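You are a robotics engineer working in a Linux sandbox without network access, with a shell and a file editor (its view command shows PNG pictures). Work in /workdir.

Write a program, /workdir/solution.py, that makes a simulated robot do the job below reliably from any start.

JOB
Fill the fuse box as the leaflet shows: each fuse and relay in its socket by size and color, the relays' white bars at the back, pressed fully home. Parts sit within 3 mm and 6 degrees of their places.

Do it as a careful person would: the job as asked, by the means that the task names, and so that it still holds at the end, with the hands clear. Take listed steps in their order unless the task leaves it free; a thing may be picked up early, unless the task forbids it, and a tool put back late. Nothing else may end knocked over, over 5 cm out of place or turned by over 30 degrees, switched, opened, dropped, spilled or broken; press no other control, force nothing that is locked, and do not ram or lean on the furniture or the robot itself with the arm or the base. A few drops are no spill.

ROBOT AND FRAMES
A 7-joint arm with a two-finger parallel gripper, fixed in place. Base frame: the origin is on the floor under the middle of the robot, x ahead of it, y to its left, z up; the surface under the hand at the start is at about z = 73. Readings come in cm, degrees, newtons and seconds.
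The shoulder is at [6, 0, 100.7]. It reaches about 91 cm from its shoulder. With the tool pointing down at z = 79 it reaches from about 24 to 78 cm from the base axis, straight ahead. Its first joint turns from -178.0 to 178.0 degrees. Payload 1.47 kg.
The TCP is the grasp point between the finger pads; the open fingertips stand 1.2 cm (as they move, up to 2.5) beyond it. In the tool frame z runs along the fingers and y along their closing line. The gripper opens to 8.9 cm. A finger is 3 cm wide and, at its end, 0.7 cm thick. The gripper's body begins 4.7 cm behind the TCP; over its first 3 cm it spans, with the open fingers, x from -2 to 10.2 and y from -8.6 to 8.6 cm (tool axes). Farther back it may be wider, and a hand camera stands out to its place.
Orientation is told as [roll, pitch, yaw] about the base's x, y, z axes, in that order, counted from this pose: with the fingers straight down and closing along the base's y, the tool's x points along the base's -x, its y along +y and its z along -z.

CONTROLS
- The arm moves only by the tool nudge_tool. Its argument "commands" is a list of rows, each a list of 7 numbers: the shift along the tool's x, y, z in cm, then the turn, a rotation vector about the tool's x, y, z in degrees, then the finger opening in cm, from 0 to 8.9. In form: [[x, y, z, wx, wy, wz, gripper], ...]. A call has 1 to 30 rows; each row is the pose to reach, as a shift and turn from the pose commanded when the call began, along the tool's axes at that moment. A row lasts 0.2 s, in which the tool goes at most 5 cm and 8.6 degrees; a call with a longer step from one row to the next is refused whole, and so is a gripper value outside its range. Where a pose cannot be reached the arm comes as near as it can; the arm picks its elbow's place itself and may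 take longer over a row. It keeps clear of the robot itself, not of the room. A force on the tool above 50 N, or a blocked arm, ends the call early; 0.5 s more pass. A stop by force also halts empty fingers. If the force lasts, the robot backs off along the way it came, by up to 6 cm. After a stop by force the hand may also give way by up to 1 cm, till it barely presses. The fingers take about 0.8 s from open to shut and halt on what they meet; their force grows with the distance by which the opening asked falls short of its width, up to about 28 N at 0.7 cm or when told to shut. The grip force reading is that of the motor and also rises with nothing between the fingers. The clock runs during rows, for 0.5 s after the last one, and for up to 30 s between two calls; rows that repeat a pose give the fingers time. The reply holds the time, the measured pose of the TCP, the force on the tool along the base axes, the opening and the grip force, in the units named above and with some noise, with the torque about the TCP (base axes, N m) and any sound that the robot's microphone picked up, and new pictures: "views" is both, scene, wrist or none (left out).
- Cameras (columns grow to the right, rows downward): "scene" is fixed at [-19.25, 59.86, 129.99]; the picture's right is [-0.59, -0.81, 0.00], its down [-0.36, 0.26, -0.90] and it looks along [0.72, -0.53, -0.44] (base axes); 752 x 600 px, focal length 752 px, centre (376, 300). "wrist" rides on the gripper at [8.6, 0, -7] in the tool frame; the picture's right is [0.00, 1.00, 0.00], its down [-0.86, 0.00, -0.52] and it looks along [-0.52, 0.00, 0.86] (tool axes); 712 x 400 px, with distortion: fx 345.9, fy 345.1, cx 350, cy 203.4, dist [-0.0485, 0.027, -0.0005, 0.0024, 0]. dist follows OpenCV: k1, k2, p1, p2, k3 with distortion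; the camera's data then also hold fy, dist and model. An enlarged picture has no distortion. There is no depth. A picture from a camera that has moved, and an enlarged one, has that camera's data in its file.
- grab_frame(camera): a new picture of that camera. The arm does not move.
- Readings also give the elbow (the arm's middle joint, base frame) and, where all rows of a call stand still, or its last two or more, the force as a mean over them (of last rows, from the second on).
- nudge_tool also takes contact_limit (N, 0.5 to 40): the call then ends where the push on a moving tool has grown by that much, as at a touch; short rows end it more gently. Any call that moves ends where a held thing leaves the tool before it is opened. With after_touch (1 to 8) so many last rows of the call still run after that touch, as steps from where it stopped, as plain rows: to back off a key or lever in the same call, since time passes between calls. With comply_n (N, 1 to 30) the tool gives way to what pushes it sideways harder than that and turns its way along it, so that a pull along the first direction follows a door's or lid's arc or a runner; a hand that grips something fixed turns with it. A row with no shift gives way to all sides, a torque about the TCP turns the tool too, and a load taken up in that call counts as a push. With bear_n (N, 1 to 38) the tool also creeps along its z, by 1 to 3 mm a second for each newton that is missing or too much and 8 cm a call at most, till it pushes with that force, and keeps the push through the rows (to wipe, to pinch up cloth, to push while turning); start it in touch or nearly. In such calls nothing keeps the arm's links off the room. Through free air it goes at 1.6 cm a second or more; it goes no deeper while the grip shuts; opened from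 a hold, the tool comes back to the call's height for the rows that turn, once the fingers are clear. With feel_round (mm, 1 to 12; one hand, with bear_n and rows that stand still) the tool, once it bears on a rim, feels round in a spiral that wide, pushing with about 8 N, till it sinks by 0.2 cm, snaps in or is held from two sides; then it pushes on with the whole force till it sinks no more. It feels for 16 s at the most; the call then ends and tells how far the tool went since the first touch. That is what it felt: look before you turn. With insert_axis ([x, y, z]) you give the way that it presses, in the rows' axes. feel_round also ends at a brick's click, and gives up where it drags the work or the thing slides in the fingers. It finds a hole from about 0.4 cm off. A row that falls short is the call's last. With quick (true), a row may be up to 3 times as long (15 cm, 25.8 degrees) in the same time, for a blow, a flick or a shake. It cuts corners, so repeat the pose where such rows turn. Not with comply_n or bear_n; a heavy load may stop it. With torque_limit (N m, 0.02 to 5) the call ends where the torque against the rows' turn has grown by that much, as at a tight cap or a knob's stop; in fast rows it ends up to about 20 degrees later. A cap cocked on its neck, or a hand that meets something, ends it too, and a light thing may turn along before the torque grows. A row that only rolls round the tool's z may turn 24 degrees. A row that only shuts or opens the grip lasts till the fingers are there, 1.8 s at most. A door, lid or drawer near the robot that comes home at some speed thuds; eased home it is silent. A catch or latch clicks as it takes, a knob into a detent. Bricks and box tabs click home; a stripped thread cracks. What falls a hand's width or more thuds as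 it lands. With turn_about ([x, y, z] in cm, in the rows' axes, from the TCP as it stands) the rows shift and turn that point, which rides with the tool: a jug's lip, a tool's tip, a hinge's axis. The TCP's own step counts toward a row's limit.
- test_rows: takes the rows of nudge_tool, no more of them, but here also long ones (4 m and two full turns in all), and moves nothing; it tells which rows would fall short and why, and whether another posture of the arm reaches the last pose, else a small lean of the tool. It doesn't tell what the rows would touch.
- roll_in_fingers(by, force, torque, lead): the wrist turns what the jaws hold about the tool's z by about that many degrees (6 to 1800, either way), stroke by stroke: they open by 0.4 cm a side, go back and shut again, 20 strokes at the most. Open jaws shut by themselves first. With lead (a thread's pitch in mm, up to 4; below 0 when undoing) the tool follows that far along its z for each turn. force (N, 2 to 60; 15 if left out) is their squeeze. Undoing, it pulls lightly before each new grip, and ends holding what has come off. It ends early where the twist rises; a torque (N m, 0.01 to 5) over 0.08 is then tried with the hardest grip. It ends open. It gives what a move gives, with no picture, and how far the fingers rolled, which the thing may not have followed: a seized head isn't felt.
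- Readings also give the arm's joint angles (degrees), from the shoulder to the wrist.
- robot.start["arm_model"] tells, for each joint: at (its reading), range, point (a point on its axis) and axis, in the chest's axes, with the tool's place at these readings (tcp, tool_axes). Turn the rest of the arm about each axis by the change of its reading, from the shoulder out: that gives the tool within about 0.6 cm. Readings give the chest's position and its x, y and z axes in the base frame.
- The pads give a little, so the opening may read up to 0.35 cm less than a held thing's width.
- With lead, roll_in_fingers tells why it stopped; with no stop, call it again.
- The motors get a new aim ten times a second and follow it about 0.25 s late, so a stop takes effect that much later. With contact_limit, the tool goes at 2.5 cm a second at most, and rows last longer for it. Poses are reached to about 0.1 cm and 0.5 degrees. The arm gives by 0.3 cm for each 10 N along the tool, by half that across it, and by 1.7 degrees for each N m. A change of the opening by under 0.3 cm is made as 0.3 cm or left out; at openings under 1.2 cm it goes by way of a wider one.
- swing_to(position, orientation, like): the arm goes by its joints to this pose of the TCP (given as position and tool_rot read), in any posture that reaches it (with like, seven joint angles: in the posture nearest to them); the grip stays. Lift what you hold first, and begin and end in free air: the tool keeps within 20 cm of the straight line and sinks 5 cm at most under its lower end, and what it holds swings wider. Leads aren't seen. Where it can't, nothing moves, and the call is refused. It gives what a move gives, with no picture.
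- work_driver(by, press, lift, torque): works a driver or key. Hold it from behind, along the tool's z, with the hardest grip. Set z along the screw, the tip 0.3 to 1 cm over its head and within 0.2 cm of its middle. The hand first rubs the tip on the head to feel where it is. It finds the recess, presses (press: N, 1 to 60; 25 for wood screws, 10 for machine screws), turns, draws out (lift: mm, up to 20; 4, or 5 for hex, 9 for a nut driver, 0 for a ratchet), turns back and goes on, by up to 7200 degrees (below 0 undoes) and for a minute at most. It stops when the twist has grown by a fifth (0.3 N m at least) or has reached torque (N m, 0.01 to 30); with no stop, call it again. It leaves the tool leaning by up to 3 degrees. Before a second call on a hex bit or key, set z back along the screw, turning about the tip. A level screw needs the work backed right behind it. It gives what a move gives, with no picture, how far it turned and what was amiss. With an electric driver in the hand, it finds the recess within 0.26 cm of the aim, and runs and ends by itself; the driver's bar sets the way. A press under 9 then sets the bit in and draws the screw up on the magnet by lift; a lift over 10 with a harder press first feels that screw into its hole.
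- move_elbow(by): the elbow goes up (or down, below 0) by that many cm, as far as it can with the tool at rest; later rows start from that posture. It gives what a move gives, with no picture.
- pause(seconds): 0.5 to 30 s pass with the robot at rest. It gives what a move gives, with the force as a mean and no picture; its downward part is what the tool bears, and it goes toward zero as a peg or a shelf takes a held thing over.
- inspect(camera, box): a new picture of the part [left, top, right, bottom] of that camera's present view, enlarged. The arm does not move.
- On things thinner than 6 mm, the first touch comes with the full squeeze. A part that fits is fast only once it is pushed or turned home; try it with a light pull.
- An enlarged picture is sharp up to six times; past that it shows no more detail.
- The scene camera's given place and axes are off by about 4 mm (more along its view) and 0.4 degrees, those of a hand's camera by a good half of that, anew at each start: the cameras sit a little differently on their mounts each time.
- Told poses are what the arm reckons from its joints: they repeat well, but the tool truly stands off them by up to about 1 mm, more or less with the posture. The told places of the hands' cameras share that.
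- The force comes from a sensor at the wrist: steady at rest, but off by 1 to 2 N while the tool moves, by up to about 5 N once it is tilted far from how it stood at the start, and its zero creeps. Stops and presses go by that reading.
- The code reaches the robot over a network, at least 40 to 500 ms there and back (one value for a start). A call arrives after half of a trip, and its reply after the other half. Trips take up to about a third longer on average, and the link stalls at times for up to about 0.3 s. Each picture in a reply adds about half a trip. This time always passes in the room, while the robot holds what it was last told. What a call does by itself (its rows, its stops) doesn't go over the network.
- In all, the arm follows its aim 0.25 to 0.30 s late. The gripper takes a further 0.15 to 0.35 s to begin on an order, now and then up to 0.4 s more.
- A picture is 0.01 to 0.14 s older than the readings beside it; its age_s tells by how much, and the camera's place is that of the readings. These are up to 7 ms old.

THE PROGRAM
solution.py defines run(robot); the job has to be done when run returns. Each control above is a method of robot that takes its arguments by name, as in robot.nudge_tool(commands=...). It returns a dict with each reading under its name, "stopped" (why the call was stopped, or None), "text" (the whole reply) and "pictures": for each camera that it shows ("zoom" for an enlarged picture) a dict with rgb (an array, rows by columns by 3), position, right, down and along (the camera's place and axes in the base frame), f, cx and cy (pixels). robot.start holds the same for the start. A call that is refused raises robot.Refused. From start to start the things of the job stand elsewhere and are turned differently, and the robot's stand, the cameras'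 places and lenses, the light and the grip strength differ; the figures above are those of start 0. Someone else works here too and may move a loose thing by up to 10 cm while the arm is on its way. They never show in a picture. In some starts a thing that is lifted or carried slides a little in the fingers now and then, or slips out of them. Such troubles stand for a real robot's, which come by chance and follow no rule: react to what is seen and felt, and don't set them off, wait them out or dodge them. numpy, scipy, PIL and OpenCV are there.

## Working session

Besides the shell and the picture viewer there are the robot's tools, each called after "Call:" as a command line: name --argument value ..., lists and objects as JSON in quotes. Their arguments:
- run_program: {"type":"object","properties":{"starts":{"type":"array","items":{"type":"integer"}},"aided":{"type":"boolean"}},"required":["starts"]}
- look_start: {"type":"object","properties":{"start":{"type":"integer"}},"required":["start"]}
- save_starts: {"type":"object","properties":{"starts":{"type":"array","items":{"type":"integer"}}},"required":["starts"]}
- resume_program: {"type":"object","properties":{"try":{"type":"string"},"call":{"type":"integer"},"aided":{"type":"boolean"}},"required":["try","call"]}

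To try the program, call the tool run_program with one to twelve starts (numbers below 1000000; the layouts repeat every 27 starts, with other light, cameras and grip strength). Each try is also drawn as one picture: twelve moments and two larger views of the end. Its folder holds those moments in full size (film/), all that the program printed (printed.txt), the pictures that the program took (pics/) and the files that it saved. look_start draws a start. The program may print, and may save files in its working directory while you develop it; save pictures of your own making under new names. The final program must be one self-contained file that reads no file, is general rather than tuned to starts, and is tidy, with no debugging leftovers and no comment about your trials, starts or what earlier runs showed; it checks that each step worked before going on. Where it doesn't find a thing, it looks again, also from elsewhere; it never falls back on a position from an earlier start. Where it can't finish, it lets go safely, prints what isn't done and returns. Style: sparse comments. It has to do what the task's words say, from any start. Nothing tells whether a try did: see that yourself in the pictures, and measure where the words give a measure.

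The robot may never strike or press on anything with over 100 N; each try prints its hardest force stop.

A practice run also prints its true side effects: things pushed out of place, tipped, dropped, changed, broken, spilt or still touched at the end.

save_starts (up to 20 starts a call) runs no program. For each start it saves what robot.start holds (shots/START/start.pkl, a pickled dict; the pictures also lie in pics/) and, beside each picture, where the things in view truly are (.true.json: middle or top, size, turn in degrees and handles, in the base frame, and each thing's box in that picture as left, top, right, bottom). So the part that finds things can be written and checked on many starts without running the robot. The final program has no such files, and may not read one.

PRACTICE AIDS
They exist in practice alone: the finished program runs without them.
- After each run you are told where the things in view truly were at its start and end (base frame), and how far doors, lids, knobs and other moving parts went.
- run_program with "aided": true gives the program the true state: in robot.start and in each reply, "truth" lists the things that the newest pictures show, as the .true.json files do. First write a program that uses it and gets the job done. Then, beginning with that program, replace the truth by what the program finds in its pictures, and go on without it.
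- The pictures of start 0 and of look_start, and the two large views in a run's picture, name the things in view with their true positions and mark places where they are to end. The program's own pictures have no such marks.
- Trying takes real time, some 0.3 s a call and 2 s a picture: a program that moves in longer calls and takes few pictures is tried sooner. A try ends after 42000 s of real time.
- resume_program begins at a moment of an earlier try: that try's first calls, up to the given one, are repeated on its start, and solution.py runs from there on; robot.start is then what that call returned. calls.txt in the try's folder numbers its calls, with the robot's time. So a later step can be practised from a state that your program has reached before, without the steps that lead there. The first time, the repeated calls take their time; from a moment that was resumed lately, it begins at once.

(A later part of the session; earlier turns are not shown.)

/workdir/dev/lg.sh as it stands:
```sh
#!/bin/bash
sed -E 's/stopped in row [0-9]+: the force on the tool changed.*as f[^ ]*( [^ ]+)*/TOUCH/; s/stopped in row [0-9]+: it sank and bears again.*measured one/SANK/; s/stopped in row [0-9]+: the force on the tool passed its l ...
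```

Call:
run_program --starts '[38,39,41,43,46,51,52]' --aided true

```text
start 38: the program ran to its end; ended at 2927 s after 1435 calls; force stops 2, the hardest at 50 N; side effects: none; picture: runs/026_start38/film.png
truly, at the start (base frame, cm): black large relay middle [43.4, -24.7, 74.4], turned 111.0 degrees; grey large relay middle [63.5, -34.3, 75.5], turned 90.0 degrees; grey large relay middle [55.9, 29.2, 75.5], turned -176.0 degrees; black large relay middle [68.6, 13.5, 74.9], turned 92.0 degrees; blue small relay middle [85.0, -18.7, 73.8], turned -80.0 degrees; black small relay middle [50.1, 31.7, 75.5], turned 94.0 degrees; blue small relay middle [85.3, -24.7, 73.8], turned -161.0 degrees; black small relay middle [72.1, 20.5, 73.8], turned -127.0 degrees; pink cartridge fuse middle [79.2, -21.7, 73.6], turned 177.0 degrees; green cartridge fuse middle [75.0, 31.9, 73.6], turned 137.0 degrees; red cartridge fuse middle [51.1, 41.0, 73.6], turned 77.0 degrees; pink cartridge fuse middle [55.4, 35.0, 75.3], turned 94.0 degrees; yellow cartridge fuse middle [61.6, 13.3, 74.1], turned -73.0 degrees; green cartridge fuse middle [56.3, 23.4, 75.3], turned -86.0 degrees; orange maxi fuse middle [57.9, -31.4, 75.3], turned -90.0 degrees; yellow maxi fuse middle [65.7, -15.1, 73.7], turned -72.0 degrees
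truly, at the end (base frame, cm): black large relay middle [70.7, 7.8, 78.0], turned -180.0 degrees; grey large relay middle [70.7, -2.6, 78.0], turned -180.0 degrees; grey large relay middle [70.7, 2.6, 78.0], turned 180.0 degrees; black large relay middle [70.7, -7.8, 78.0], turned 180.0 degrees; blue small relay middle [66.5, 7.8, 78.0], turned -179.0 degrees; black small relay middle [66.5, 2.6, 78.0], turned -180.0 degrees; blue small relay middle [66.5, -2.6, 78.0], turned 180.0 degrees; black small relay middle [66.5, -7.8, 78.0], turned 180.0 degrees; pink cartridge fuse middle [62.7, -1.7, 77.8], turned -180.0 degrees; green cartridge fuse middle [62.7, -8.5, 77.8], turned -180.0 degrees; red cartridge fuse middle [62.7, 1.7, 77.8], turned 180.0 degrees; pink cartridge fuse middle [62.7, 8.5, 77.8], turned 180.0 degrees; yellow cartridge fuse middle [62.7, -5.1, 77.8], turned -179.0 degrees; green cartridge fuse middle [62.7, 5.1, 77.8], turned -1.0 degrees; orange maxi fuse middle [58.5, 8.5, 77.7], turned 180.0 degrees; yellow maxi fuse middle [58.5, -8.5, 77.7], turned 180.0 degrees
cartridge fuse 6 (green): the part is no longer where it was
maxi fuse 4 (green): the part was wedged in its tray
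Every socket is filled.

start 39: the program ran to its end; ended at 2144 s after 1101 calls; force stops 0; side effects: none; picture: runs/026_start39/film.png
truly, at the start (base frame, cm): black large relay middle [47.0, -38.4, 74.4], turned 103.0 degrees; grey large relay middle [53.5, -42.6, 74.4], turned 98.0 degrees; grey large relay middle [58.5, 33.5, 75.5], turned 180.0 degrees; black large relay middle [64.1, 27.7, 75.5], turned 180.0 degrees; blue small relay middle [72.0, -18.5, 73.8], turned -124.0 degrees; black small relay middle [52.9, 36.4, 75.5], turned 90.0 degrees; blue small relay middle [76.0, -33.7, 73.8], turned 82.0 degrees; black small relay middle [79.5, 33.2, 73.8], turned -169.0 degrees; pink cartridge fuse middle [73.9, -26.3, 73.6], turned -173.0 degrees; green cartridge fuse middle [68.3, 47.6, 73.6], turned 40.0 degrees; red cartridge fuse middle [40.1, 33.1, 73.6], turned 137.0 degrees; pink cartridge fuse middle [54.9, 51.7, 73.6], turned 22.0 degrees; yellow cartridge fuse middle [53.7, 21.7, 73.6], turned 87.0 degrees; green cartridge fuse middle [58.5, 27.7, 75.3], turned -90.0 degrees; orange maxi fuse middle [41.6, -17.5, 73.4], turned 3.0 degrees; yellow maxi fuse middle [58.5, -17.7, 75.3], turned -90.0 degrees
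truly, at the end (base frame, cm): black large relay middle [65.7, -2.8, 78.0], turned -180.0 degrees; grey large relay middle [65.7, 2.4, 78.0], turned 180.0 degrees; grey large relay middle [65.7, 7.6, 78.0], turned -180.0 degrees; black large relay middle [65.7, 12.8, 78.0], turned -179.0 degrees; blue small relay middle [61.5, 2.4, 78.0], turned 180.0 degrees; black small relay middle [61.5, 7.6, 78.0], turned 179.0 degrees; blue small relay middle [61.5, 12.8, 78.0], turned -180.0 degrees; black small relay middle [61.5, -2.8, 78.0], turned 179.0 degrees; pink cartridge fuse middle [57.7, 13.5, 77.8], turned 0.0 degrees; green cartridge fuse middle [57.7, -3.5, 77.8], turned -179.0 degrees; red cartridge fuse middle [57.7, 6.7, 77.8], turned 180.0 degrees; pink cartridge fuse middle [57.7, 3.3, 77.8], turned -179.0 degrees; yellow cartridge fuse middle [57.7, -0.1, 77.7], turned -180.0 degrees; green cartridge fuse middle [57.7, 10.1, 77.8], turned 1.0 degrees; orange maxi fuse middle [53.5, 13.5, 77.7], turned 0.0 degrees; yellow maxi fuse middle [53.5, 10.1, 77.7], turned 180.0 degrees
Every socket is filled.

start 41: the program ran to its end; ended at 2032 s after 1215 calls; force stops 2, the hardest at 56 N; side effects: none; picture: runs/026_start41/film.png
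truly, at the start (base frame, cm): black large relay middle [62.9, -47.2, 75.5], turned 180.0 degrees; grey large relay middle [68.5, -44.3, 75.5], turned 90.0 degrees; grey large relay middle [68.5, 18.5, 75.5], turned 180.0 degrees; black large relay middle [74.1, 12.7, 75.5], turned 180.0 degrees; blue small relay middle [80.0, -25.2, 73.8], turned 91.0 degrees; black small relay middle [51.6, 13.9, 73.8], turned -9.0 degrees; blue small relay middle [80.1, -41.5, 73.8], turned 132.0 degrees; black small relay middle [80.8, 21.0, 73.8], turned 5.0 degrees; pink cartridge fuse middle [74.1, -38.5, 75.3], turned 180.0 degrees; green cartridge fuse middle [80.3, 29.1, 73.6], turned -13.0 degrees; red cartridge fuse middle [58.9, 35.7, 73.6], turned 53.0 degrees; pink cartridge fuse middle [71.0, 32.9, 73.6], turned -145.0 degrees; yellow cartridge fuse middle [46.8, -2.1, 73.6], turned -17.0 degrees; green cartridge fuse middle [68.5, 12.7, 75.3], turned -90.0 degrees; orange maxi fuse middle [62.9, -41.4, 75.3], turned -90.0 degrees; yellow maxi fuse middle [65.5, -22.9, 73.9], turned 90.0 degrees
truly, at the end (base frame, cm): black large relay middle [75.7, -17.8, 78.0], turned -180.0 degrees; grey large relay middle [75.7, -12.6, 78.0], turned -180.0 degrees; grey large relay middle [75.7, -7.4, 78.0], turned -180.0 degrees; black large relay middle [75.7, -2.2, 78.0], turned -180.0 degrees; blue small relay middle [71.5, -2.2, 78.0], turned 180.0 degrees; black small relay middle [71.5, -7.4, 78.0], turned 180.0 degrees; blue small relay middle [71.5, -12.6, 78.0], turned 180.0 degrees; black small relay middle [71.5, -17.8, 78.0], turned -180.0 degrees; pink cartridge fuse middle [67.7, -1.5, 77.8], turned 180.0 degrees; green cartridge fuse middle [67.7, -18.5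, 77.7], turned 180.0 degrees; red cartridge fuse middle [67.7, -8.3, 77.8], turned 180.0 degrees; pink cartridge fuse middle [67.7, -11.7, 77.8], turned -180.0 degrees; yellow cartridge fuse middle [67.7, -15.1, 77.8], turned 180.0 degrees; green cartridge fuse middle [67.7, -4.9, 77.7], turned 0.0 degrees; orange maxi fuse middle [63.5, -1.5, 77.7], turned 0.0 degrees; yellow maxi fuse middle [63.5, -4.9, 77.7], turned 180.0 degrees
cartridge fuse 4 (pink): the part is no longer where it was
Every socket is filled.

start 43: the program ran to its end; ended at 2542 s after 1414 calls; force stops 4, the hardest at 50 N; side effects: none; picture: runs/026_start43/film.png
truly, at the start (base frame, cm): black large relay middle [45.3, -22.4, 74.4], turned 86.0 degrees; grey large relay middle [72.0, -32.7, 74.4], turned -175.0 degrees; grey large relay middle [63.5, 38.5, 75.5], turned 180.0 degrees; black large relay middle [79.7, 36.8, 74.4], turned -5.0 degrees; blue small relay middle [77.0, -11.4, 73.8], turned 87.0 degrees; black small relay middle [40.7, 35.8, 73.8], turned 130.0 degrees; blue small relay middle [75.6, -24.2, 73.8], turned 89.0 degrees; black small relay middle [69.1, 38.5, 75.5], turned 90.0 degrees; pink cartridge fuse middle [76.2, -18.2, 73.6], turned -129.0 degrees; green cartridge fuse middle [77.2, 48.4, 73.6], turned -177.0 degrees; red cartridge fuse middle [42.8, 49.7, 73.6], turned -13.0 degrees; pink cartridge fuse middle [71.2, 53.2, 73.6], turned -95.0 degrees; yellow cartridge fuse middle [51.4, 25.7, 73.6], turned -109.0 degrees; green cartridge fuse middle [63.5, 32.7, 75.3], turned -90.0 degrees; orange maxi fuse middle [57.9, -21.4, 75.3], turned -90.0 degrees; yellow maxi fuse middle [63.5, -12.7, 75.3], turned -90.0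 degrees
truly, at the end (base frame, cm): black large relay middle [70.7, 17.8, 78.0], turned -179.0 degrees; grey large relay middle [70.7, 7.4, 78.0], turned -180.0 degrees; grey large relay middle [70.7, 12.6, 78.0], turned 180.0 degrees; black large relay middle [70.7, 2.2, 78.0], turned -180.0 degrees; blue small relay middle [66.5, 17.8, 78.0], turned -180.0 degrees; black small relay middle [66.5, 2.2, 78.0], turned 179.0 degrees; blue small relay middle [66.5, 7.4, 78.0], turned -180.0 degrees; black small relay middle [66.5, 12.6, 78.0], turned 180.0 degrees; pink cartridge fuse middle [62.7, 18.5, 77.8], turned -1.0 degrees; green cartridge fuse middle [62.7, 1.5, 77.8], turned -180.0 degrees; red cartridge fuse middle [62.7, 11.7, 77.8], turned 180.0 degrees; pink cartridge fuse middle [62.7, 8.3, 77.8], turned 180.0 degrees; yellow cartridge fuse middle [62.7, 4.9, 77.8], turned 180.0 degrees; green cartridge fuse middle [62.7, 15.1, 77.7], turned 0.0 degrees; orange maxi fuse middle [58.5, 18.5, 77.7], turned 180.0 degrees; yellow maxi fuse middle [58.5, 1.5, 77.7], turned 180.0 degrees
small relay 3 (blue): the part slipped out of the fingers
small relay 3 (blue): the part slipped out of the fingers
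cartridge fuse 6 (green): the part slipped out of the fingers
maxi fuse 4 (green): the part slipped out of the fingers
Every socket is filled.

start 46: the program ran to its end; ended at 2568 s after 1307 calls; force stops 1, the hardest at 50 N; side effects: none; picture: runs/026_start46/film.png
truly, at the start (base frame, cm): black large relay middle [64.9, -51.0, 74.4], turned 12.0 degrees; grey large relay middle [58.5, -34.3, 75.5], turned 90.0 degrees; grey large relay middle [58.5, 28.5, 75.5], turned 180.0 degrees; black large relay middle [67.7, 14.8, 74.8], turned 90.0 degrees; blue small relay middle [72.4, -16.0, 73.8], turned -160.0 degrees; black small relay middle [52.9, 31.4, 75.5], turned 90.0 degrees; blue small relay middle [78.8, -37.5, 73.8], turned -167.0 degrees; black small relay middle [79.2, 18.1, 73.8], turned 180.0 degrees; pink cartridge fuse middle [64.1, -28.5, 75.3], turned 180.0 degrees; green cartridge fuse middle [78.1, 29.5, 73.6], turned 173.0 degrees; red cartridge fuse middle [44.7, 33.4, 73.6], turned 47.0 degrees; pink cartridge fuse middle [58.5, 34.3, 75.3], turned 90.0 degrees; yellow cartridge fuse middle [43.1, 4.2, 73.6], turned -14.0 degrees; green cartridge fuse middle [58.2, 15.5, 73.6], turned 45.0 degrees; orange maxi fuse middle [51.9, -41.5, 73.4], turned -105.0 degrees; yellow maxi fuse middle [58.5, -22.7, 75.3], turned -90.0 degrees
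truly, at the end (base frame, cm): black large relay middle [65.7, 7.8, 78.0], turned -180.0 degrees; grey large relay middle [65.7, -2.6, 78.0], turned -180.0 degrees; grey large relay middle [65.7, 2.6, 78.0], turned 180.0 degrees; black large relay middle [65.7, -7.8, 78.0], turned -180.0 degrees; blue small relay middle [61.5, -2.6, 78.0], turned -180.0 degrees; black small relay middle [61.5, 2.6, 78.0], turned -179.0 degrees; blue small relay middle [61.5, 7.8, 78.0], turned -179.0 degrees; black small relay middle [61.5, -7.8, 78.0], turned 180.0 degrees; pink cartridge fuse middle [57.7, -1.7, 77.8], turned 180.0 degrees; green cartridge fuse middle [57.7, 5.1, 77.8], turned -179.0 degrees; red cartridge fuse middle [57.7, 1.7, 77.8], turned 180.0 degrees; pink cartridge fuse middle [57.7, 8.5, 77.8], turned 180.0 degrees; yellow cartridge fuse middle [57.7, -5.1, 77.7], turned -180.0 degrees; green cartridge fuse middle [57.7, -8.5, 77.8], turned -179.0 degrees; orange maxi fuse middle [53.5, -5.1, 77.7], turned 180.0 degrees; yellow maxi fuse middle [53.5, 5.1, 77.7], turned 180.0 degrees
small relay 1 (blue): the part is no longer where it was
small relay 1 (blue): the part slipped out of the fingers
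maxi fuse 4 (green): the part slipped out of the fingers
Every socket is filled.

start 51: the program ran to its end; ended at 2267 s after 1321 calls; force stops 0; side effects: none; picture: runs/026_start51/film.png
truly, at the start (base frame, cm): black large relay middle [45.7, -41.9, 74.4], turned -124.0 degrees; grey large relay middle [74.1, -47.1, 74.4], turned -92.0 degrees; grey large relay middle [63.5, 28.5, 75.5], turned 180.0 degrees; black large relay middle [78.7, 25.6, 74.4], turned -144.0 degrees; blue small relay middle [70.8, -20.2, 73.8], turned -110.0 degrees; black small relay middle [46.8, 20.9, 73.8], turned -166.0 degrees; blue small relay middle [74.8, -36.0, 73.8], turned 15.0 degrees; black small relay middle [77.0, 33.3, 73.8], turned 146.0 degrees; pink cartridge fuse middle [80.8, -29.0, 73.6], turned 76.0 degrees; green cartridge fuse middle [69.1, 34.3, 75.3], turned 90.0 degrees; red cartridge fuse middle [49.1, 37.7, 73.6], turned -167.0 degrees; pink cartridge fuse middle [63.5, 34.3, 75.3], turned 90.0 degrees; yellow cartridge fuse middle [57.9, 19.8, 75.3], turned -90.0 degrees; green cartridge fuse middle [65.5, 15.8, 73.6], turned -54.0 degrees; orange maxi fuse middle [50.6, -34.7, 75.4], turned 86.0 degrees; yellow maxi fuse middle [58.6, -21.9, 75.3], turned -94.0 degrees
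truly, at the end (base frame, cm): black large relay middle [70.7, 7.8, 78.0], turned 179.0 degrees; grey large relay middle [70.7, -2.6, 78.0], turned -180.0 degrees; grey large relay middle [70.7, 2.6, 78.0], turned 180.0 degrees; black large relay middle [70.7, -7.8, 78.0], turned 180.0 degrees; blue small relay middle [66.5, -2.6, 78.0], turned -180.0 degrees; black small relay middle [66.5, 2.6, 78.0], turned 180.0 degrees; blue small relay middle [66.5, 7.8, 78.0], turned 180.0 degrees; black small relay middle [66.5, -7.8, 78.0], turned 180.0 degrees; pink cartridge fuse middle [62.7, -1.7, 77.8], turned -179.0 degrees; green cartridge fuse middle [62.7, 5.1, 77.8], turned 180.0 degrees; red cartridge fuse middle [62.7, 1.7, 77.8], turned -179.0 degrees; pink cartridge fuse middle [62.7, 8.5, 77.8], turned 180.0 degrees; yellow cartridge fuse middle [62.7, -5.1, 77.8], turned 0.0 degrees; green cartridge fuse middle [62.7, -8.5, 77.8], turned 179.0 degrees; orange maxi fuse middle [58.5, -5.1, 77.7], turned 0.0 degrees; yellow maxi fuse middle [58.5, 5.1, 77.7], turned 180.0 degrees
maxi fuse 1 (orange): the part was wedged in its tray
Every socket is filled.

start 52: the program ran to its end; ended at 3470 s after 1737 calls; force stops 2, the hardest at 50 N; side effects: none; picture: runs/026_start52/film.png
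truly, at the start (base frame, cm): black large relay middle [39.5, -22.9, 74.4], turned -77.0 degrees; grey large relay middle [58.6, -36.1, 74.4], turned 91.0 degrees; grey large relay middle [66.7, 32.2, 75.5], turned 174.0 degrees; black large relay middle [71.6, 25.9, 75.5], turned 174.0 degrees; blue small relay middle [64.1, -17.7, 75.5], turned 180.0 degrees; black small relay middle [61.4, 35.7, 75.5], turned 84.0 degrees; blue small relay middle [64.1, -29.3, 75.5], turned -90.0 degrees; black small relay middle [72.2, 31.6, 75.5], turned 84.0 degrees; pink cartridge fuse middle [77.6, -22.1, 73.6], turned -15.0 degrees; green cartridge fuse middle [72.8, 48.5, 73.6], turned 31.0 degrees; red cartridge fuse middle [53.7, 34.4, 73.6], turned 165.0 degrees; pink cartridge fuse middle [58.4, 48.5, 73.6], turned 150.0 degrees; yellow cartridge fuse middle [56.1, 29.1, 73.6], turned 51.0 degrees; green cartridge fuse middle [66.0, 26.5, 75.3], turned -96.0 degrees; orange maxi fuse middle [52.9, -26.4, 75.3], turned -90.0 degrees; yellow maxi fuse middle [58.5, -17.7, 75.3], turned -90.0 degrees
truly, at the end (base frame, cm): black large relay middle [65.7, -2.8, 78.0], turned 180.0 degrees; grey large relay middle [65.7, 2.4, 78.0], turned 180.0 degrees; grey large relay middle [65.7, 7.6, 78.0], turned -180.0 degrees; black large relay middle [65.7, 12.8, 78.0], turned -180.0 degrees; blue small relay middle [61.5, 12.8, 78.0], turned -180.0 degrees; black small relay middle [61.5, 7.6, 78.0], turned -180.0 degrees; blue small relay middle [61.5, 2.4, 78.0], turned -179.0 degrees; black small relay middle [61.5, -2.8, 78.0], turned 180.0 degrees; pink cartridge fuse middle [57.7, 13.5, 77.8], turned 0.0 degrees; green cartridge fuse middle [57.7, -3.5, 77.8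], turned 178.0 degrees; red cartridge fuse middle [57.7, 6.7, 77.7], turned -180.0 degrees; pink cartridge fuse middle [57.7, 3.3, 77.7], turned -180.0 degrees; yellow cartridge fuse middle [57.7, -0.1, 77.8], turned -180.0 degrees; green cartridge fuse middle [57.7, 10.1, 77.8], turned 0.0 degrees; orange maxi fuse middle [53.5, 13.5, 77.7], turned 180.0 degrees; yellow maxi fuse middle [53.5, 10.1, 77.7], turned 180.0 degrees
maxi fuse 6 (yellow): no such part was found
Every socket is filled.
```

```bash
cd /workdir; for s in 38 39 41 43 46 51 52; do echo == $s; dev/lg.sh 026_start$s 230 | grep -E "TROUBLE|SUPPR|CLOSE|END leaf|pry|drag |by line" | sed 's/array//g'; echo snaps $(grep -c snap runs/026_start$s/log.txt); done
```

```text
== 38
TROUBLE 816 the part is no longer where it was 
 pry 1095 [ 64.72 -25.07 75.95] 2.9 1
TROUBLE 1151 the part was wedged in its tray 
END leaflet [84.86 9.85] 6.5 first [84.7 10. ] 5.0 trays [([ 63.6 , -28.79]), ([55.87, 29.19])] first [([ 63.36, -28.54]), ([55.86, 29.15])]
snaps 20
== 39
END leaflet [80.31 2.9 ] -1.7 first [80.61 2.88] -3.4 trays [([ 58.31, -23.53]), ([58.68, 33.36])] first [([ 58.37, -23.58]), ([58.4 , 33.35])]
snaps 20
== 41
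TROUBLE 678 the part is no longer where it was 
 drag 897 [ 66.09 -22.92 73.94] [-0.75 -1.3 0. ]
END leaflet [89.92 -9.51] 13.8 first [89.6 -9.45] 12.6 trays [([68.43, 18.45]), ([ 68.39, -38.51])] first [([68.4 , 18.47]), ([ 68.4 , -38.53])]
snaps 20
== 43
TROUBLE 516 the part slipped out of the fingers 
TROUBLE 608 the part slipped out of the fingers 
TROUBLE 975 the part slipped out of the fingers 
TROUBLE 1181 the part slipped out of the fingers 
END leaflet [83.64 10.82] -0.5 first [83.84 10.93] -1.1 trays [([ 63.47, -18.48]), ([63.49, 38.48])] first [([ 63.53, -18.48]), ([63.61, 38.51])]
snaps 20
== 46
TROUBLE 346 the part is no longer where it was 
TROUBLE 458 the part slipped out of the fingers 
TROUBLE 1071 the part slipped out of the fingers 
END leaflet [79.12 -9.87] -6.5 first [ 79.6 -10.12] -5.8 trays [([ 58.57, -28.51]), ([58.46, 28.49])] first [([58.55, 28.49]), ([ 58.63, -28.51])]
snaps 20
== 51
 pry 900 [ 50.57 -34.65 76.03] 2.9 -1
TROUBLE 949 the part was wedged in its tray 
END leaflet [81.18 0.25] -3.2 first [81.2 0.22] -2.5 trays [([63.37, 28.48]), ([ 58.14, -27.55])] first [([ 58.16, -27.71]), ([63.47, 28.49])]
snaps 20
== 52
 by line
 by line
 by line
 by line
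 by line
 by line
 by line
 by line
 by line
TROUBLE 1412 no such part was found 
 by line
 by line
 by line
 by line
 by line
 by line
 by line
 by line
 by line
 by line
 by line
 by line
 by line
 by line
 by line
 by line
 by line
 by line
 by line
 by line
 by line
 CLOSE 1582 [38.51 -5.75 77.48] [0.44] [-0.7 0.7 -1.8]
END leaflet [81.15 6.68] -1.1 first [81.22 6.59] -0.0 trays [([66.66, 32.16]), ([ 58.33, -23.52])] first [([ 58.43, -23.55]), ([66.49, 32.23])]
snaps 20
```

```bash
cd /workdir; ls runs/026_start52 | tr '\n' ' '; dev/lg.sh 026_start52 130 | grep -v settle > /tmp/l.txt; grep -n -E "survey|yellow maxi|box spot|TROUBLE" /tmp/l.txt | sed 's/array//g' | head -30; grep -c seen /tmp/l.txt; grep -n -E "by line|pick" /tmp/l.txt | awk '/pick/{p=$0} /by line/{c[p]++} END{for(k in c) print c[k], k}'
```

```text
calls.pkl calls.txt film film.png keep.pkl log.txt pics printed.txt solution.py state.pkl 5: survey 69 0 0 37 [([ 58.43, -23.55]), ([66.49, 32.23])]
78: seen [ 58.47 -18.29 75.58] 2 yellow maxi fuse [ 58.5 -17.76 75.91] [-0.01 0.01 1. ] 0.93 20
93: box spot [65. 12.79 77.65] 0.52 38
94: box spot [65.41 -2.95 77.65] 0.44 46
95: box spot [53.5 13.11 78.3 ] 0.46 31
96: box spot [53.33 3.34 79.48] 0.43 39
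97: box spot [53.33 9.44 79.47] 0.43 36
98: box spot [65.72 1.89 77.53] 0.42 43
99: box spot [65.73 6.98 77.57] 0.42 45
100: box spot [61.71 -2.25 78.35] 0.45 28
101: box spot [53.45 6.35 79.47] 0.42 38
102: box spot [61.72 12.19 78.31] 0.43 31
103: box spot [65.4 3.22 78.25] 0.42 32
104: box spot [54.37 -3.24 78.19] 0.46 19
105: box spot [61.72 7.04 78.3 ] 0.4 32
106: box spot [57.36 6.32 78.25] 0.4 33
107: box spot [57.34 -3.13 78.31] 0.4 29
108: box spot [54.38 3.29 78.3 ] 0.39 33
109: box spot [62.79 2.86 77.55] 0.37 46
110: box spot [56.39 3.53 79.45] 0.37 38
111: box spot [57.99 12.24 77.75] 0.36 46
112: box spot [59.41 6.76 78.57] 0.32 38
120: seen [64.31 20.45 73.78] 3 yellow maxi fuse [64.66 19.64 76.28] [-0.08 0.18 0.98] 0.42 37 0.37 0.35 0.42
384: pick 1250 yellow maxi fuse [ 58.5 -17.76 75.91] cost 1.5 width 0.9 open 2.1 skew 0 lean 1 -> 0
448:TROUBLE 1412 no such part was found 
451: survey 1456 0 0 19 [([ 58.57, -23.52]), ([66.65, 32.24])]
560: seen [44.27 3.99 73.78] 3 yellow maxi fuse [44.03 3.96 73.46] [ 0.01 1. -0.01] 0.9 47
562: pick 1617 yellow maxi fuse [44.03 3.96 73.46] cost 3.2 width 2.9 open 4.1 skew 0 lean 1 -> 0
567: seen [39.57 23.95 73.45] 3 yellow maxi fuse [39.6 23.88 73.44] [ 0. 1. -0.01] 0.92 48
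568: pick 1642 yellow maxi fuse [39.6 23.88 73.44] cost 7.8 width 2.9 open 4.1 skew 0 lean 60 -> 30
76
9 
21 433: pick 1375 orange maxi fuse [ 40.58 -16.16 73.46] cost 9.3 width 2.9 open 4.1 skew 0 lean 51 -> 40
```

```bash
cd /workdir; sed -n '5,92p;113,135p' /tmp/l.txt | grep -E "seen|survey" | awk '{ if ($0 !~ / 0\.(8|9)[0-9]* [0-9]+ *$/) print }' | cut -c1-125 | head -24; echo ...; sed -n '452,561p' /tmp/l.txt | grep -E "seen|CLOSE" | cut -c1-32 | tr '\n' ' '
```

```text
 survey 69 0 0 37 [array([ 58.43, -23.55]), array([66.49, 32.23])]
 seen [19.6 38.55 73.78] 3 None cartridge fuse [20.09 39.16 75.07] [ 0.04 -0.31 0.95] 0.36 28
 seen [19.6 38.55 73.78] 3 None cartridge fuse [20.02 39.17 75.06] [-0.01 -0.3 0.95] 0.4 27 0.32 0.33 0.40
 seen [19.83 30.55 73.78] 3 None cartridge fuse [19.9 30.39 75.28] [-0.03 0.08 1. ] 0.28 27
 seen [19.83 30.55 73.78] 3 None cartridge fuse [20.05 33.13 75.06] [-0.01 -0.31 0.95] 0.41 26 0.31 0.41 0.37
 seen [18.31 24.3 73.78] 3 None cartridge fuse [19.97 24.79 75.07] [-0.02 0.25 0.97] 0.37 28
 seen [18.31 24.3 73.78] 3 None cartridge fuse [19.89 22.54 75.07] [-0. 0.23 0.97] 0.38 27 0.34 0.31 0.38
 seen [18.3 17.8 73.78] 3 None cartridge fuse [17.7 17.24 74.72] [-0.11 -0.08 0.99] 0.34 27
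 seen [18.3 17.8 73.78] 3 black small relay [17.51 16.84 74.23] [-0.99 -0.13 0. ] 0.37 43 0.36 0.33 0.37
 seen [18.29 13.05 73.78] 3 None maxi fuse [19.74 12.59 75.26] [0. 0.14 0.99] 0.37 36
 seen [18.29 13.05 73.78] 3 None maxi fuse [19.9 11.55 75.28] [ 0.01 -0.12 0.99] 0.37 37 0.36 0.31 0.32
 seen [18.28 8.55 73.78] 3 None maxi fuse [16.85 10.12 75.28] [-0.01 -0.08 1. ] 0.31 38
 seen [18.28 8.55 73.78] 3 None maxi fuse [18.41 9.86 75.03] [ 0. -0.23 0.97] 0.39 38 0.35 0.33 0.36
 seen [18.27 4.05 73.78] 3 None cartridge fuse [17.43 4.26 75.06] [-0.01 0.08 1. ] 0.3 27
 seen [18.27 4.05 73.78] 3 None maxi fuse [18.45 0.84 75.23] [-0. -0.23 0.97] 0.47 30 0.32 0.47 0.41
 seen [16.99 -7.2 73.78] 3 None cartridge fuse [17.85 -8.93 75.04] [ 0.01 -0.01 1. ] 0.26 28
 seen [16.99 -7.2 73.78] 3 None maxi fuse [ 16.72 -10.28 75.03] [ 0.12 -0.07 0.99] 0.39 33 0.34 0.39 0.38
 seen [ 17.73 -13.7 73.78] 3 None cartridge fuse [ 17.15 -12.02 73.91] [-1. 0.08 0.03] 0.3 33
 seen [ 17.73 -13.7 73.78] 3 None maxi fuse [ 19.25 -11.87 75.28] [0.01 0.13 0.99] 0.38 38 0.38 0.36 0.35
 seen [ 19.19 -28.45 73.78] 3 None cartridge fuse [ 19.88 -27.55 75.07] [-0.02 0.29 0.96] 0.37 28 0.34 0.33 0.37
 seen [38.75 -2.5 73.78] 3 None cartridge fuse [39.14 -4.53 75.05] [ 0.03 -0.03 1. ] 0.04 26 0.03 0.04 0.04
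 seen [ 19.92 -37.95 73.78] 3 None cartridge fuse [ 19.95 -38.86 75.06] [-0.02 0.32 0.95] 0.4 27 0.29 0.27 0.40
 seen [79.57 25.66 73.78] 3 grey large relay [81.23 24.87 75.54] [-0.14 0.07 0.99] 0.42 43 0.41 0.42 0.39
 seen [79.55 16.16 73.78] 3 grey large relay [81.66 15.52 74.44] [-1. 0.01 -0.04] 0.61 34 0.44 0.61 0.42
...
 seen [16.49 -6.7 73.78] 3 None   seen [ 17.48 -13.7 73.78] 3 Non  seen [18.3 18.55 73.78] 3 None   seen [18.29 12.55 73.78] 3 blac  CLOSE 1582 [38.51 -5.75 77.48]   seen [18.27 5.8 73.78] 3 None m  seen [ 18.95 -25.95 73.78] 3 No  seen [ 18.46 -20.7 73.78] 3 Non  seen [44.27 3.99 73.78] 3 yello 
```

View /workdir/runs/026_start52/film.png

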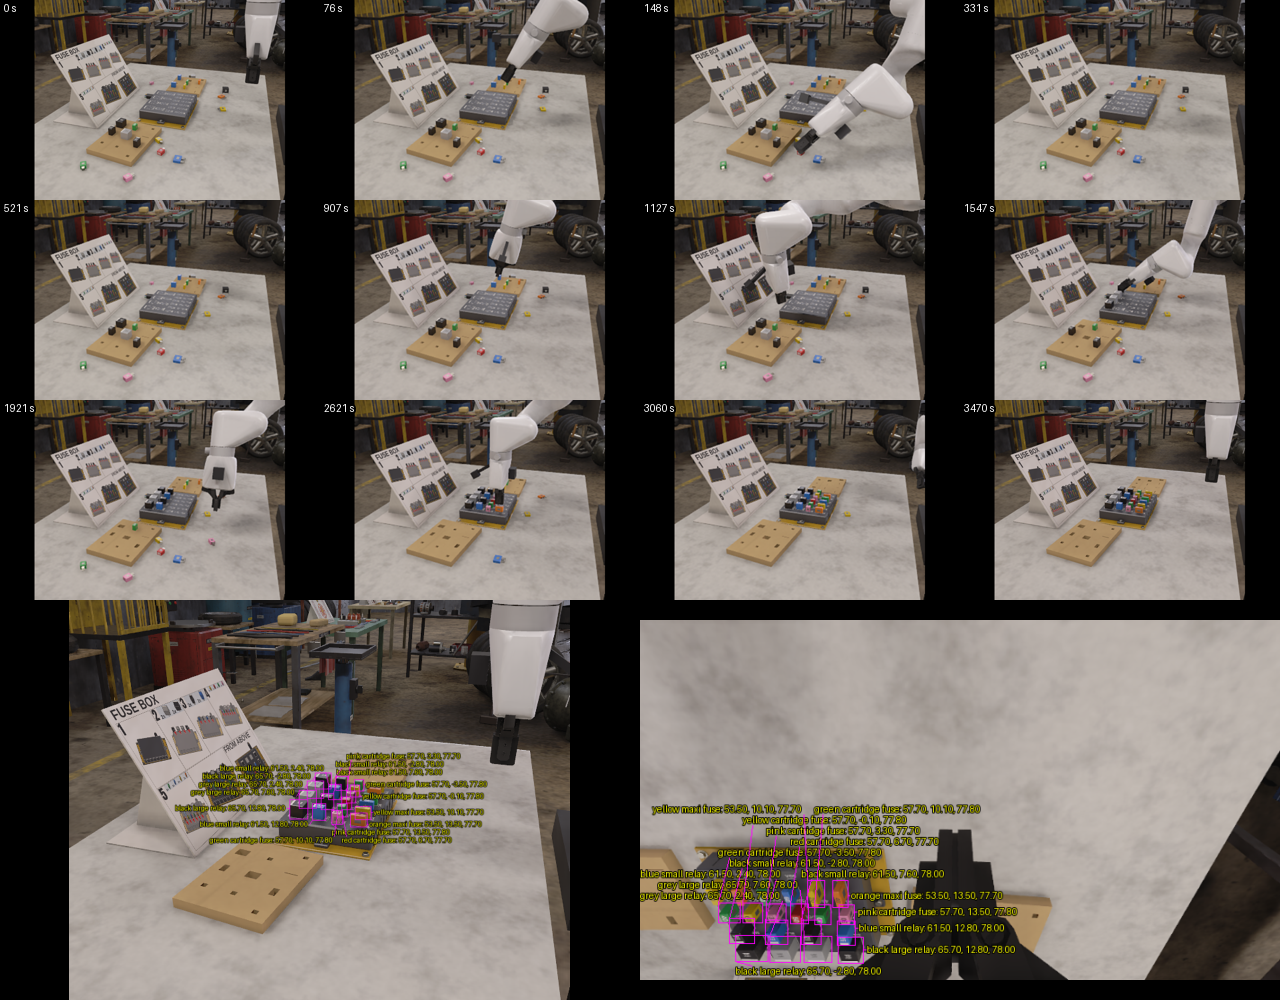

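```bash
cd /workdir && wc -l src/*.py && cat src/f_scene.py
```

```text
  166 src/a_geom.py
  110 src/b_things.py
  186 src/c_arm.py
  168 src/d_view.py
  215 src/e_fit.py
  233 src/f_scene.py
  142 src/g_plan.py
  153 src/h_hand.py
  459 src/i_job.py
 1832 total
# ---------------------------------------------------------------- the scene

def find_leaflet(views, guess, reach):
    """The leaflet's pose within reach of a guess, and how well it matches."""
    points = grid(np.arange(0.6, 29.5, 1.5), np.arange(-20.25, 21, 1.5), [0])
    drawing = np.zeros(len(points))
    for x, y, a, b, yaw, darkness in PANELS:
        outside = distance(points, [(flat_pose(x, y, 0, yaw), np.array([a, b, 9]) / 2)])
        drawing -= darkness * np.clip(0.5 - outside / 0.8, 0, 1)
    points, best, step = apply(PAGE, points), guess, np.max(reach) / 14
    while True:
        steps = grid(*[np.arange(-r, r + 1e-6, s) for r, s in zip(reach, (0.7 * step, 0.7 * step, 2 * step))])
        poses = best @ pose(turn(Z, steps[:, 2]), steps * (1, 1, 0))
        scores, many = 0, apply(poses, points)
        for view in views:
            image = np.dstack([blur(view.rgb.mean(-1), 1 + step), ~view.cover(view.fingers, 0.3)])
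            image[[0, -1]] = image[:, [0, -1]] = 0
            shade, shown = np.moveaxis(view.sample(many, image), -1, 0)
            count = shown.sum(1, keepdims=True) + 1e-6
            a, b = (shown * (v - (shown * v).sum(1, keepdims=True) / count) for v in (shade, drawing))
            scores = scores + (a * b).sum(1) / (norm(a) * norm(b) + 1) * shown.mean(1)
        best, reach, step = poses[scores.argmax()], (step, step, 3 * step), step / 2.1
        if step < 0.08:
            return scores.max(), best


def tint(rgb):
    """A colour apart from its brightness."""
    logs = np.log(rgb + 0.08)
    return logs - logs.mean(-1, keepdims=True)


def hue(rgb):
    return cv2.cvtColor(np.float32(rgb).reshape(-1, 1, 3), cv2.COLOR_RGB2HSV)[..., 0].reshape(np.shape(rgb)[:-1])


def disc(radius):
    return cv2.getStructuringElement(cv2.MORPH_ELLIPSE, (2 * radius + 1,) * 2)


def crisp(rgb):
    """The pixels on edges that are too sharp for a shadow's."""
    fine, coarse = (np.sqrt(sum((g ** 2).sum(-1) for g in np.gradient(blur(np.log(rgb + 40.0), sigma), axis=(0, 1))))
                    for sigma in (0.8, 2.5))
    return (fine > 0.035) & (fine > 1.6 * coarse)


class Scene:
    """What is known of the things on the table."""

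    SCALE, HALF = 4, (50, 80)

    def __init__(self, box, leaflet=None):
        self.box, self.table = box, box[2, 3] - BOX_HEIGHT
        self.leaflet, self.trays, self.parts, self.filled = leaflet, [], [], {}
        self.raster = sheet(shifted(box, -Z * BOX_HEIGHT), self.HALF, self.SCALE)
        self.white = self.top = None

    def seat(self, socket):
        return self.box @ pose(position=socket.place)

    def missing(self):
        """The sockets for which no part is known."""
        sockets = [socket for socket in SOCKETS if socket not in self.filled]
        for part in self.parts:
            taken = next((socket for socket in sockets if socket.takes(part)), None)
            sockets = [socket for socket in sockets if socket is not taken]
        return sockets

    def missing_kinds(self):
        return list(dict.fromkeys(socket.kind for socket in self.missing()))

    def on_box(self, part):
        return distance(part.middle, grown(placed(self.box, [HOUSING]), 9 * Z)) < 0

    @property
    def surfaces(self):
        return placed(self.box, [PLATE, HOUSING]) + [placed(T, [TRAY])[0] for T in self.trays]

    @property
    def furniture(self):
        stand = [] if self.leaflet is None else placed(self.leaflet, LEAFLET)
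        return self.surfaces + placed(self.box, FITTINGS) + stand

    def solids(self, but=None):
        parts = [part for part in self.parts + list(self.filled.values()) if part is not but]
        return self.furniture + [solid for part in parts for solid in part.solids]

    def obstacles(self, but=None):
        return [slab(self.table)] + self.solids(but)

    def blockers(self, point, but=None):
        return grown(near(point, self.solids(but), 14), -0.08)

    def levels(self, point):
        """The heights on which a part near this point may rest, and whether they have holes."""
        tops = {part.kind.size[2] for part in self.filled.values() if norm((part.middle - point)[:2]) < 3}
        found, covered = [(self.box[2, 3] + top, False) for top in tops], False
        for T, half in self.surfaces[::-1]:
            z = T[2, 3] + half[2]
            outside = distance(np.r_[point[:2], z], [(T, half + 9 * Z)])
            if outside < 2 and not covered:
                found.append((z, bool(z > self.table + 1)))
                covered = outside < -2
        return found + [(self.table, False)] * (not covered)

    def mosaic(self, views, images, points):
        """The mean over the views of their images at the points; the last channel is the weight."""
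        total = sum(view.sample(points, image.astype(np.float32)) * view.shows(points)[..., None]
                    for view, image in zip(views, images))
        return total[..., :-1] / np.maximum(total[..., -1:], 0.5), total[..., -1]

    def plan_view(self, views, height):
        """The colours on a level plane, as seen past the fingers, the box and the leaflet."""
        fixed = placed(self.box, [PLATE, HOUSING]) + placed(self.leaflet, LEAFLET)
        images = [np.dstack([view.rgb, np.ones(view.rgb.shape[:2])]) * ~view.cover(view.fingers + fixed, 0.3)[..., None]
                  for view in views]
        return self.mosaic(views, images, self.raster + Z * height)

    def find_table(self, views):
        colours, seen = self.plan_view(views, 0)
        self.white = np.median(colours[(seen > 0.9) & (norm(self.raster - self.box[:3, 3]) < 26)], 0)
        colours = colours / self.white
        light = (norm(tint(colours)) < 0.08) & (colours.mean(-1) > 0.65)
        labels, _ = ndimage.label(cv2.morphologyEx(light.astype(np.uint8), cv2.MORPH_OPEN, disc(8)))
        kept = np.isin(labels, labels[norm(self.raster - self.box[:3, 3]) < 45]) & (labels > 0)
        hull = cv2.convexHull(cv2.findNonZero(np.uint8(kept)))
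        self.top = cv2.fillConvexPoly(np.zeros(kept.shape, np.uint8), hull, 1)

    def find_trays(self, views):
        colours, seen = self.plan_view(views, TRAY_HEIGHT)
        shade = tint(colours / self.white)
        votes = np.float32((norm(shade - TAN) < 0.15) * 1.0 - (norm(shade) < 0.08) * (seen > 0.9)) * self.top
        inside = distance(sheet(np.eye(4), (15, 15), self.SCALE), [(np.eye(4), TRAY[1])])
        drawing, self.trays = np.float32((inside < 0) * 2.0 - (inside < 1)), []
        templates = {yaw: ndimage.rotate(drawing, yaw, reshape=False, order=1) for yaw in range(0, 180, 2)}
        while True:
            score, offset, yaw = max(((*summit(cv2.matchTemplate(votes, template, cv2.TM_CCORR)), yaw)
                                      for yaw, template in templates.items()), key=lambda item: item[0])
            if score < 0.45 * (inside < 0).sum():
                return
            T = self.box @ flat_pose(*offset / self.SCALE, TRAY_HEIGHT - BOX_HEIGHT, yaw)
            self.trays.append(T)
            votes[distance(self.raster, placed(T, [TRAY])) < 0.5] = -1

    def strange(self, view):
        """The pixels that the known things don't explain, and those that could show something."""
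        image = blur(view.rgb, 0.7) / self.white
        shade, light = tint(image), image.mean(-1)
        plate, housing, *trays = self.surfaces
        known = self.solids()[len(self.surfaces):]
        open_ = ~view.cover(known + view.fingers, 0.4)
        pixels = grid(*[np.arange(n) for n in light.shape])[:, ::-1]
        cells = (apply(inv(self.box), view.on_plane(pixels, self.table))[:, :2] + self.HALF) * self.SCALE
        open_ &= ndimage.map_coordinates(cv2.erode(self.top, disc(5)), cells.T, order=0).reshape(light.shape) > 0
        bare = ~view.cover(self.surfaces, 0.4)
        wide = ~view.cover(grown(self.surfaces, -0.3 * (X + Y)))
        plain = wide & (norm(shade) < 0.11) & (light > 0.42)
        plain |= view.cover([housing], 0.3) & (norm(shade) < 0.16)
        plain |= view.cover(trays, 0.3) & (norm(shade - TAN) < 0.16) & (light > 0.3)
        ochre = (np.abs(hue(image) - 47) < 9) & (np.ptp(image, axis=-1) < 0.78) & (light > 0.2)
        plain |= view.cover([plate], 0.3) & ochre
        odd = cv2.morphologyEx(np.uint8(~plain & open_), cv2.MORPH_OPEN, disc(3)) > 0
        sharp = ndimage.binary_fill_holes(cv2.dilate(np.uint8(crisp(view.rgb) & bare & open_), disc(2)))
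        return np.dstack([(odd | sharp) & open_, open_])

    def spots(self, views, least):
        """The places where the views show something unknown, the plainest first."""
        points = self.raster + 0.8 * Z
        for T, half in self.surfaces:
            points[distance(self.raster, [(T, half + Z)]) < 0, 2] = T[2, 3] + half[2] + 0.8
        odd = blur(self.mosaic(views, [self.strange(view) for view in views], points)[0][..., 0], 0.8 * self.SCALE)
        peaks = (odd > least) & (odd == cv2.dilate(odd, disc(2 * self.SCALE)))
        self.odd = odd  #DEV
        return list(points[peaks][np.argsort(-odd[peaks])])

    def box_spots(self, views):
        """The places on the box where a missing part most likely lies, since a dark one hardly shows."""
        fits, spots = [], []
        for spot in apply(self.box, grid(np.linspace(-8, 8, 6), np.linspace(-9.6, 9.6, 7), [1.2])):
            fits.append(recognise(views, spot, self.missing_kinds(), self.levels(spot), self.blockers(spot)))
        for fit in sorted(fits, key=lambda fit: -fit.evidence):
            if self.has_room(fit) and all(norm(fit.middle - spot) > 1.5 for spot in spots):
                log('  box spot', fit.middle, round(fit.share, 2), round(fit.length))  #DEV
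                spots.append(fit.middle)
        return spots[:3]

    def has_room(self, part):
        return clearance(part.T[None], [part.kind.body], self.obstacles())[0] > -0.45

    def identify(self, views, spot, thorough):
        """The part that close-ups show at a spot, if it is a new one."""
        blockers, levels, kinds = self.blockers(spot), self.levels(spot), [kind for kind, *_ in STEPS]
        part = recognise(views, spot, kinds, levels, blockers)
        fits = []  #DEV
        if thorough and part.share < CLEAR and self.missing():
            fits = [part, recognise(views, np.r_[part.middle[:2], spot[2]], kinds, levels, blockers),
                    recognise(views, spot, self.missing_kinds(), levels, blockers, leaning=True)]
            part = max(fits, key=lambda fit: fit.evidence)
        part = best_turned(views, part, blockers)
        part.colour = colour_of(views, part, self.white, blockers)
        sunk = self.table - corners(part.solids)[:, 2].min()
        if abs(sunk) < 0.2:
            part.T = shifted(part.T, sunk * Z)
        log('  seen', spot, len(views), part.colour, part.kind.name, part.middle, part.T[2, :3], round(part.share, 2), round(part.length), *['%.2f' % f.share for f in fits])  #DEV
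        keep('seen', views, part, spot)  #DEV
        return part if part.share > 0.58 and part.evidence > 7 and part.colour and self.has_room(part) else None

    def free_spots(self, part):
        """Two open places on the table within easy reach."""
        spots = self.raster[::6, ::6].reshape(-1, 3)
        inland = ndimage.distance_transform_edt(self.top)[::6, ::6].ravel() / self.SCALE
        merit = np.minimum(distance(spots, self.solids(part)), 10) + np.interp(inland, (0, 7, 14), (-50, 0, 3))
        merit -= 0.25 * np.abs(norm(spots[:, :2]) - 46) + 0.03 * norm(spots - self.box[:3, 3])
        for _ in range(2):
            spot = spots[merit.argmax()]
            merit[norm(spots - spot) < 12] = -99
            yield spot

    def free_poses(self, part):
        """Sets of poses in which a part can be put down in the open, the handiest first."""
        flat, edgewise = (turn(X, 90) @ turn(Z, rolls) for rolls in ((0, 180), (90, 270)))
        for spot in self.free_spots(part):
            for turns in [turn(Z, (0, 90))] * part.kind.keyed + [flat, edgewise]:
                yield [resting(part.kind, turn(Z, bearing(spot) + yaw) @ R, spot) for R in turns for yaw in (0, 180)]

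    def carried_poses(self, part):
        """Poses in the open in which a part rests on the same face as now."""
        R = max(Rotation.create_group("O").as_matrix(), key=lambda R: R[2] @ part.T[2, :3])
        spot = next(self.free_spots(part))
        return [resting(part.kind, turn(Z, yaw) @ R, spot) for yaw in range(0, 360, 90)]
```

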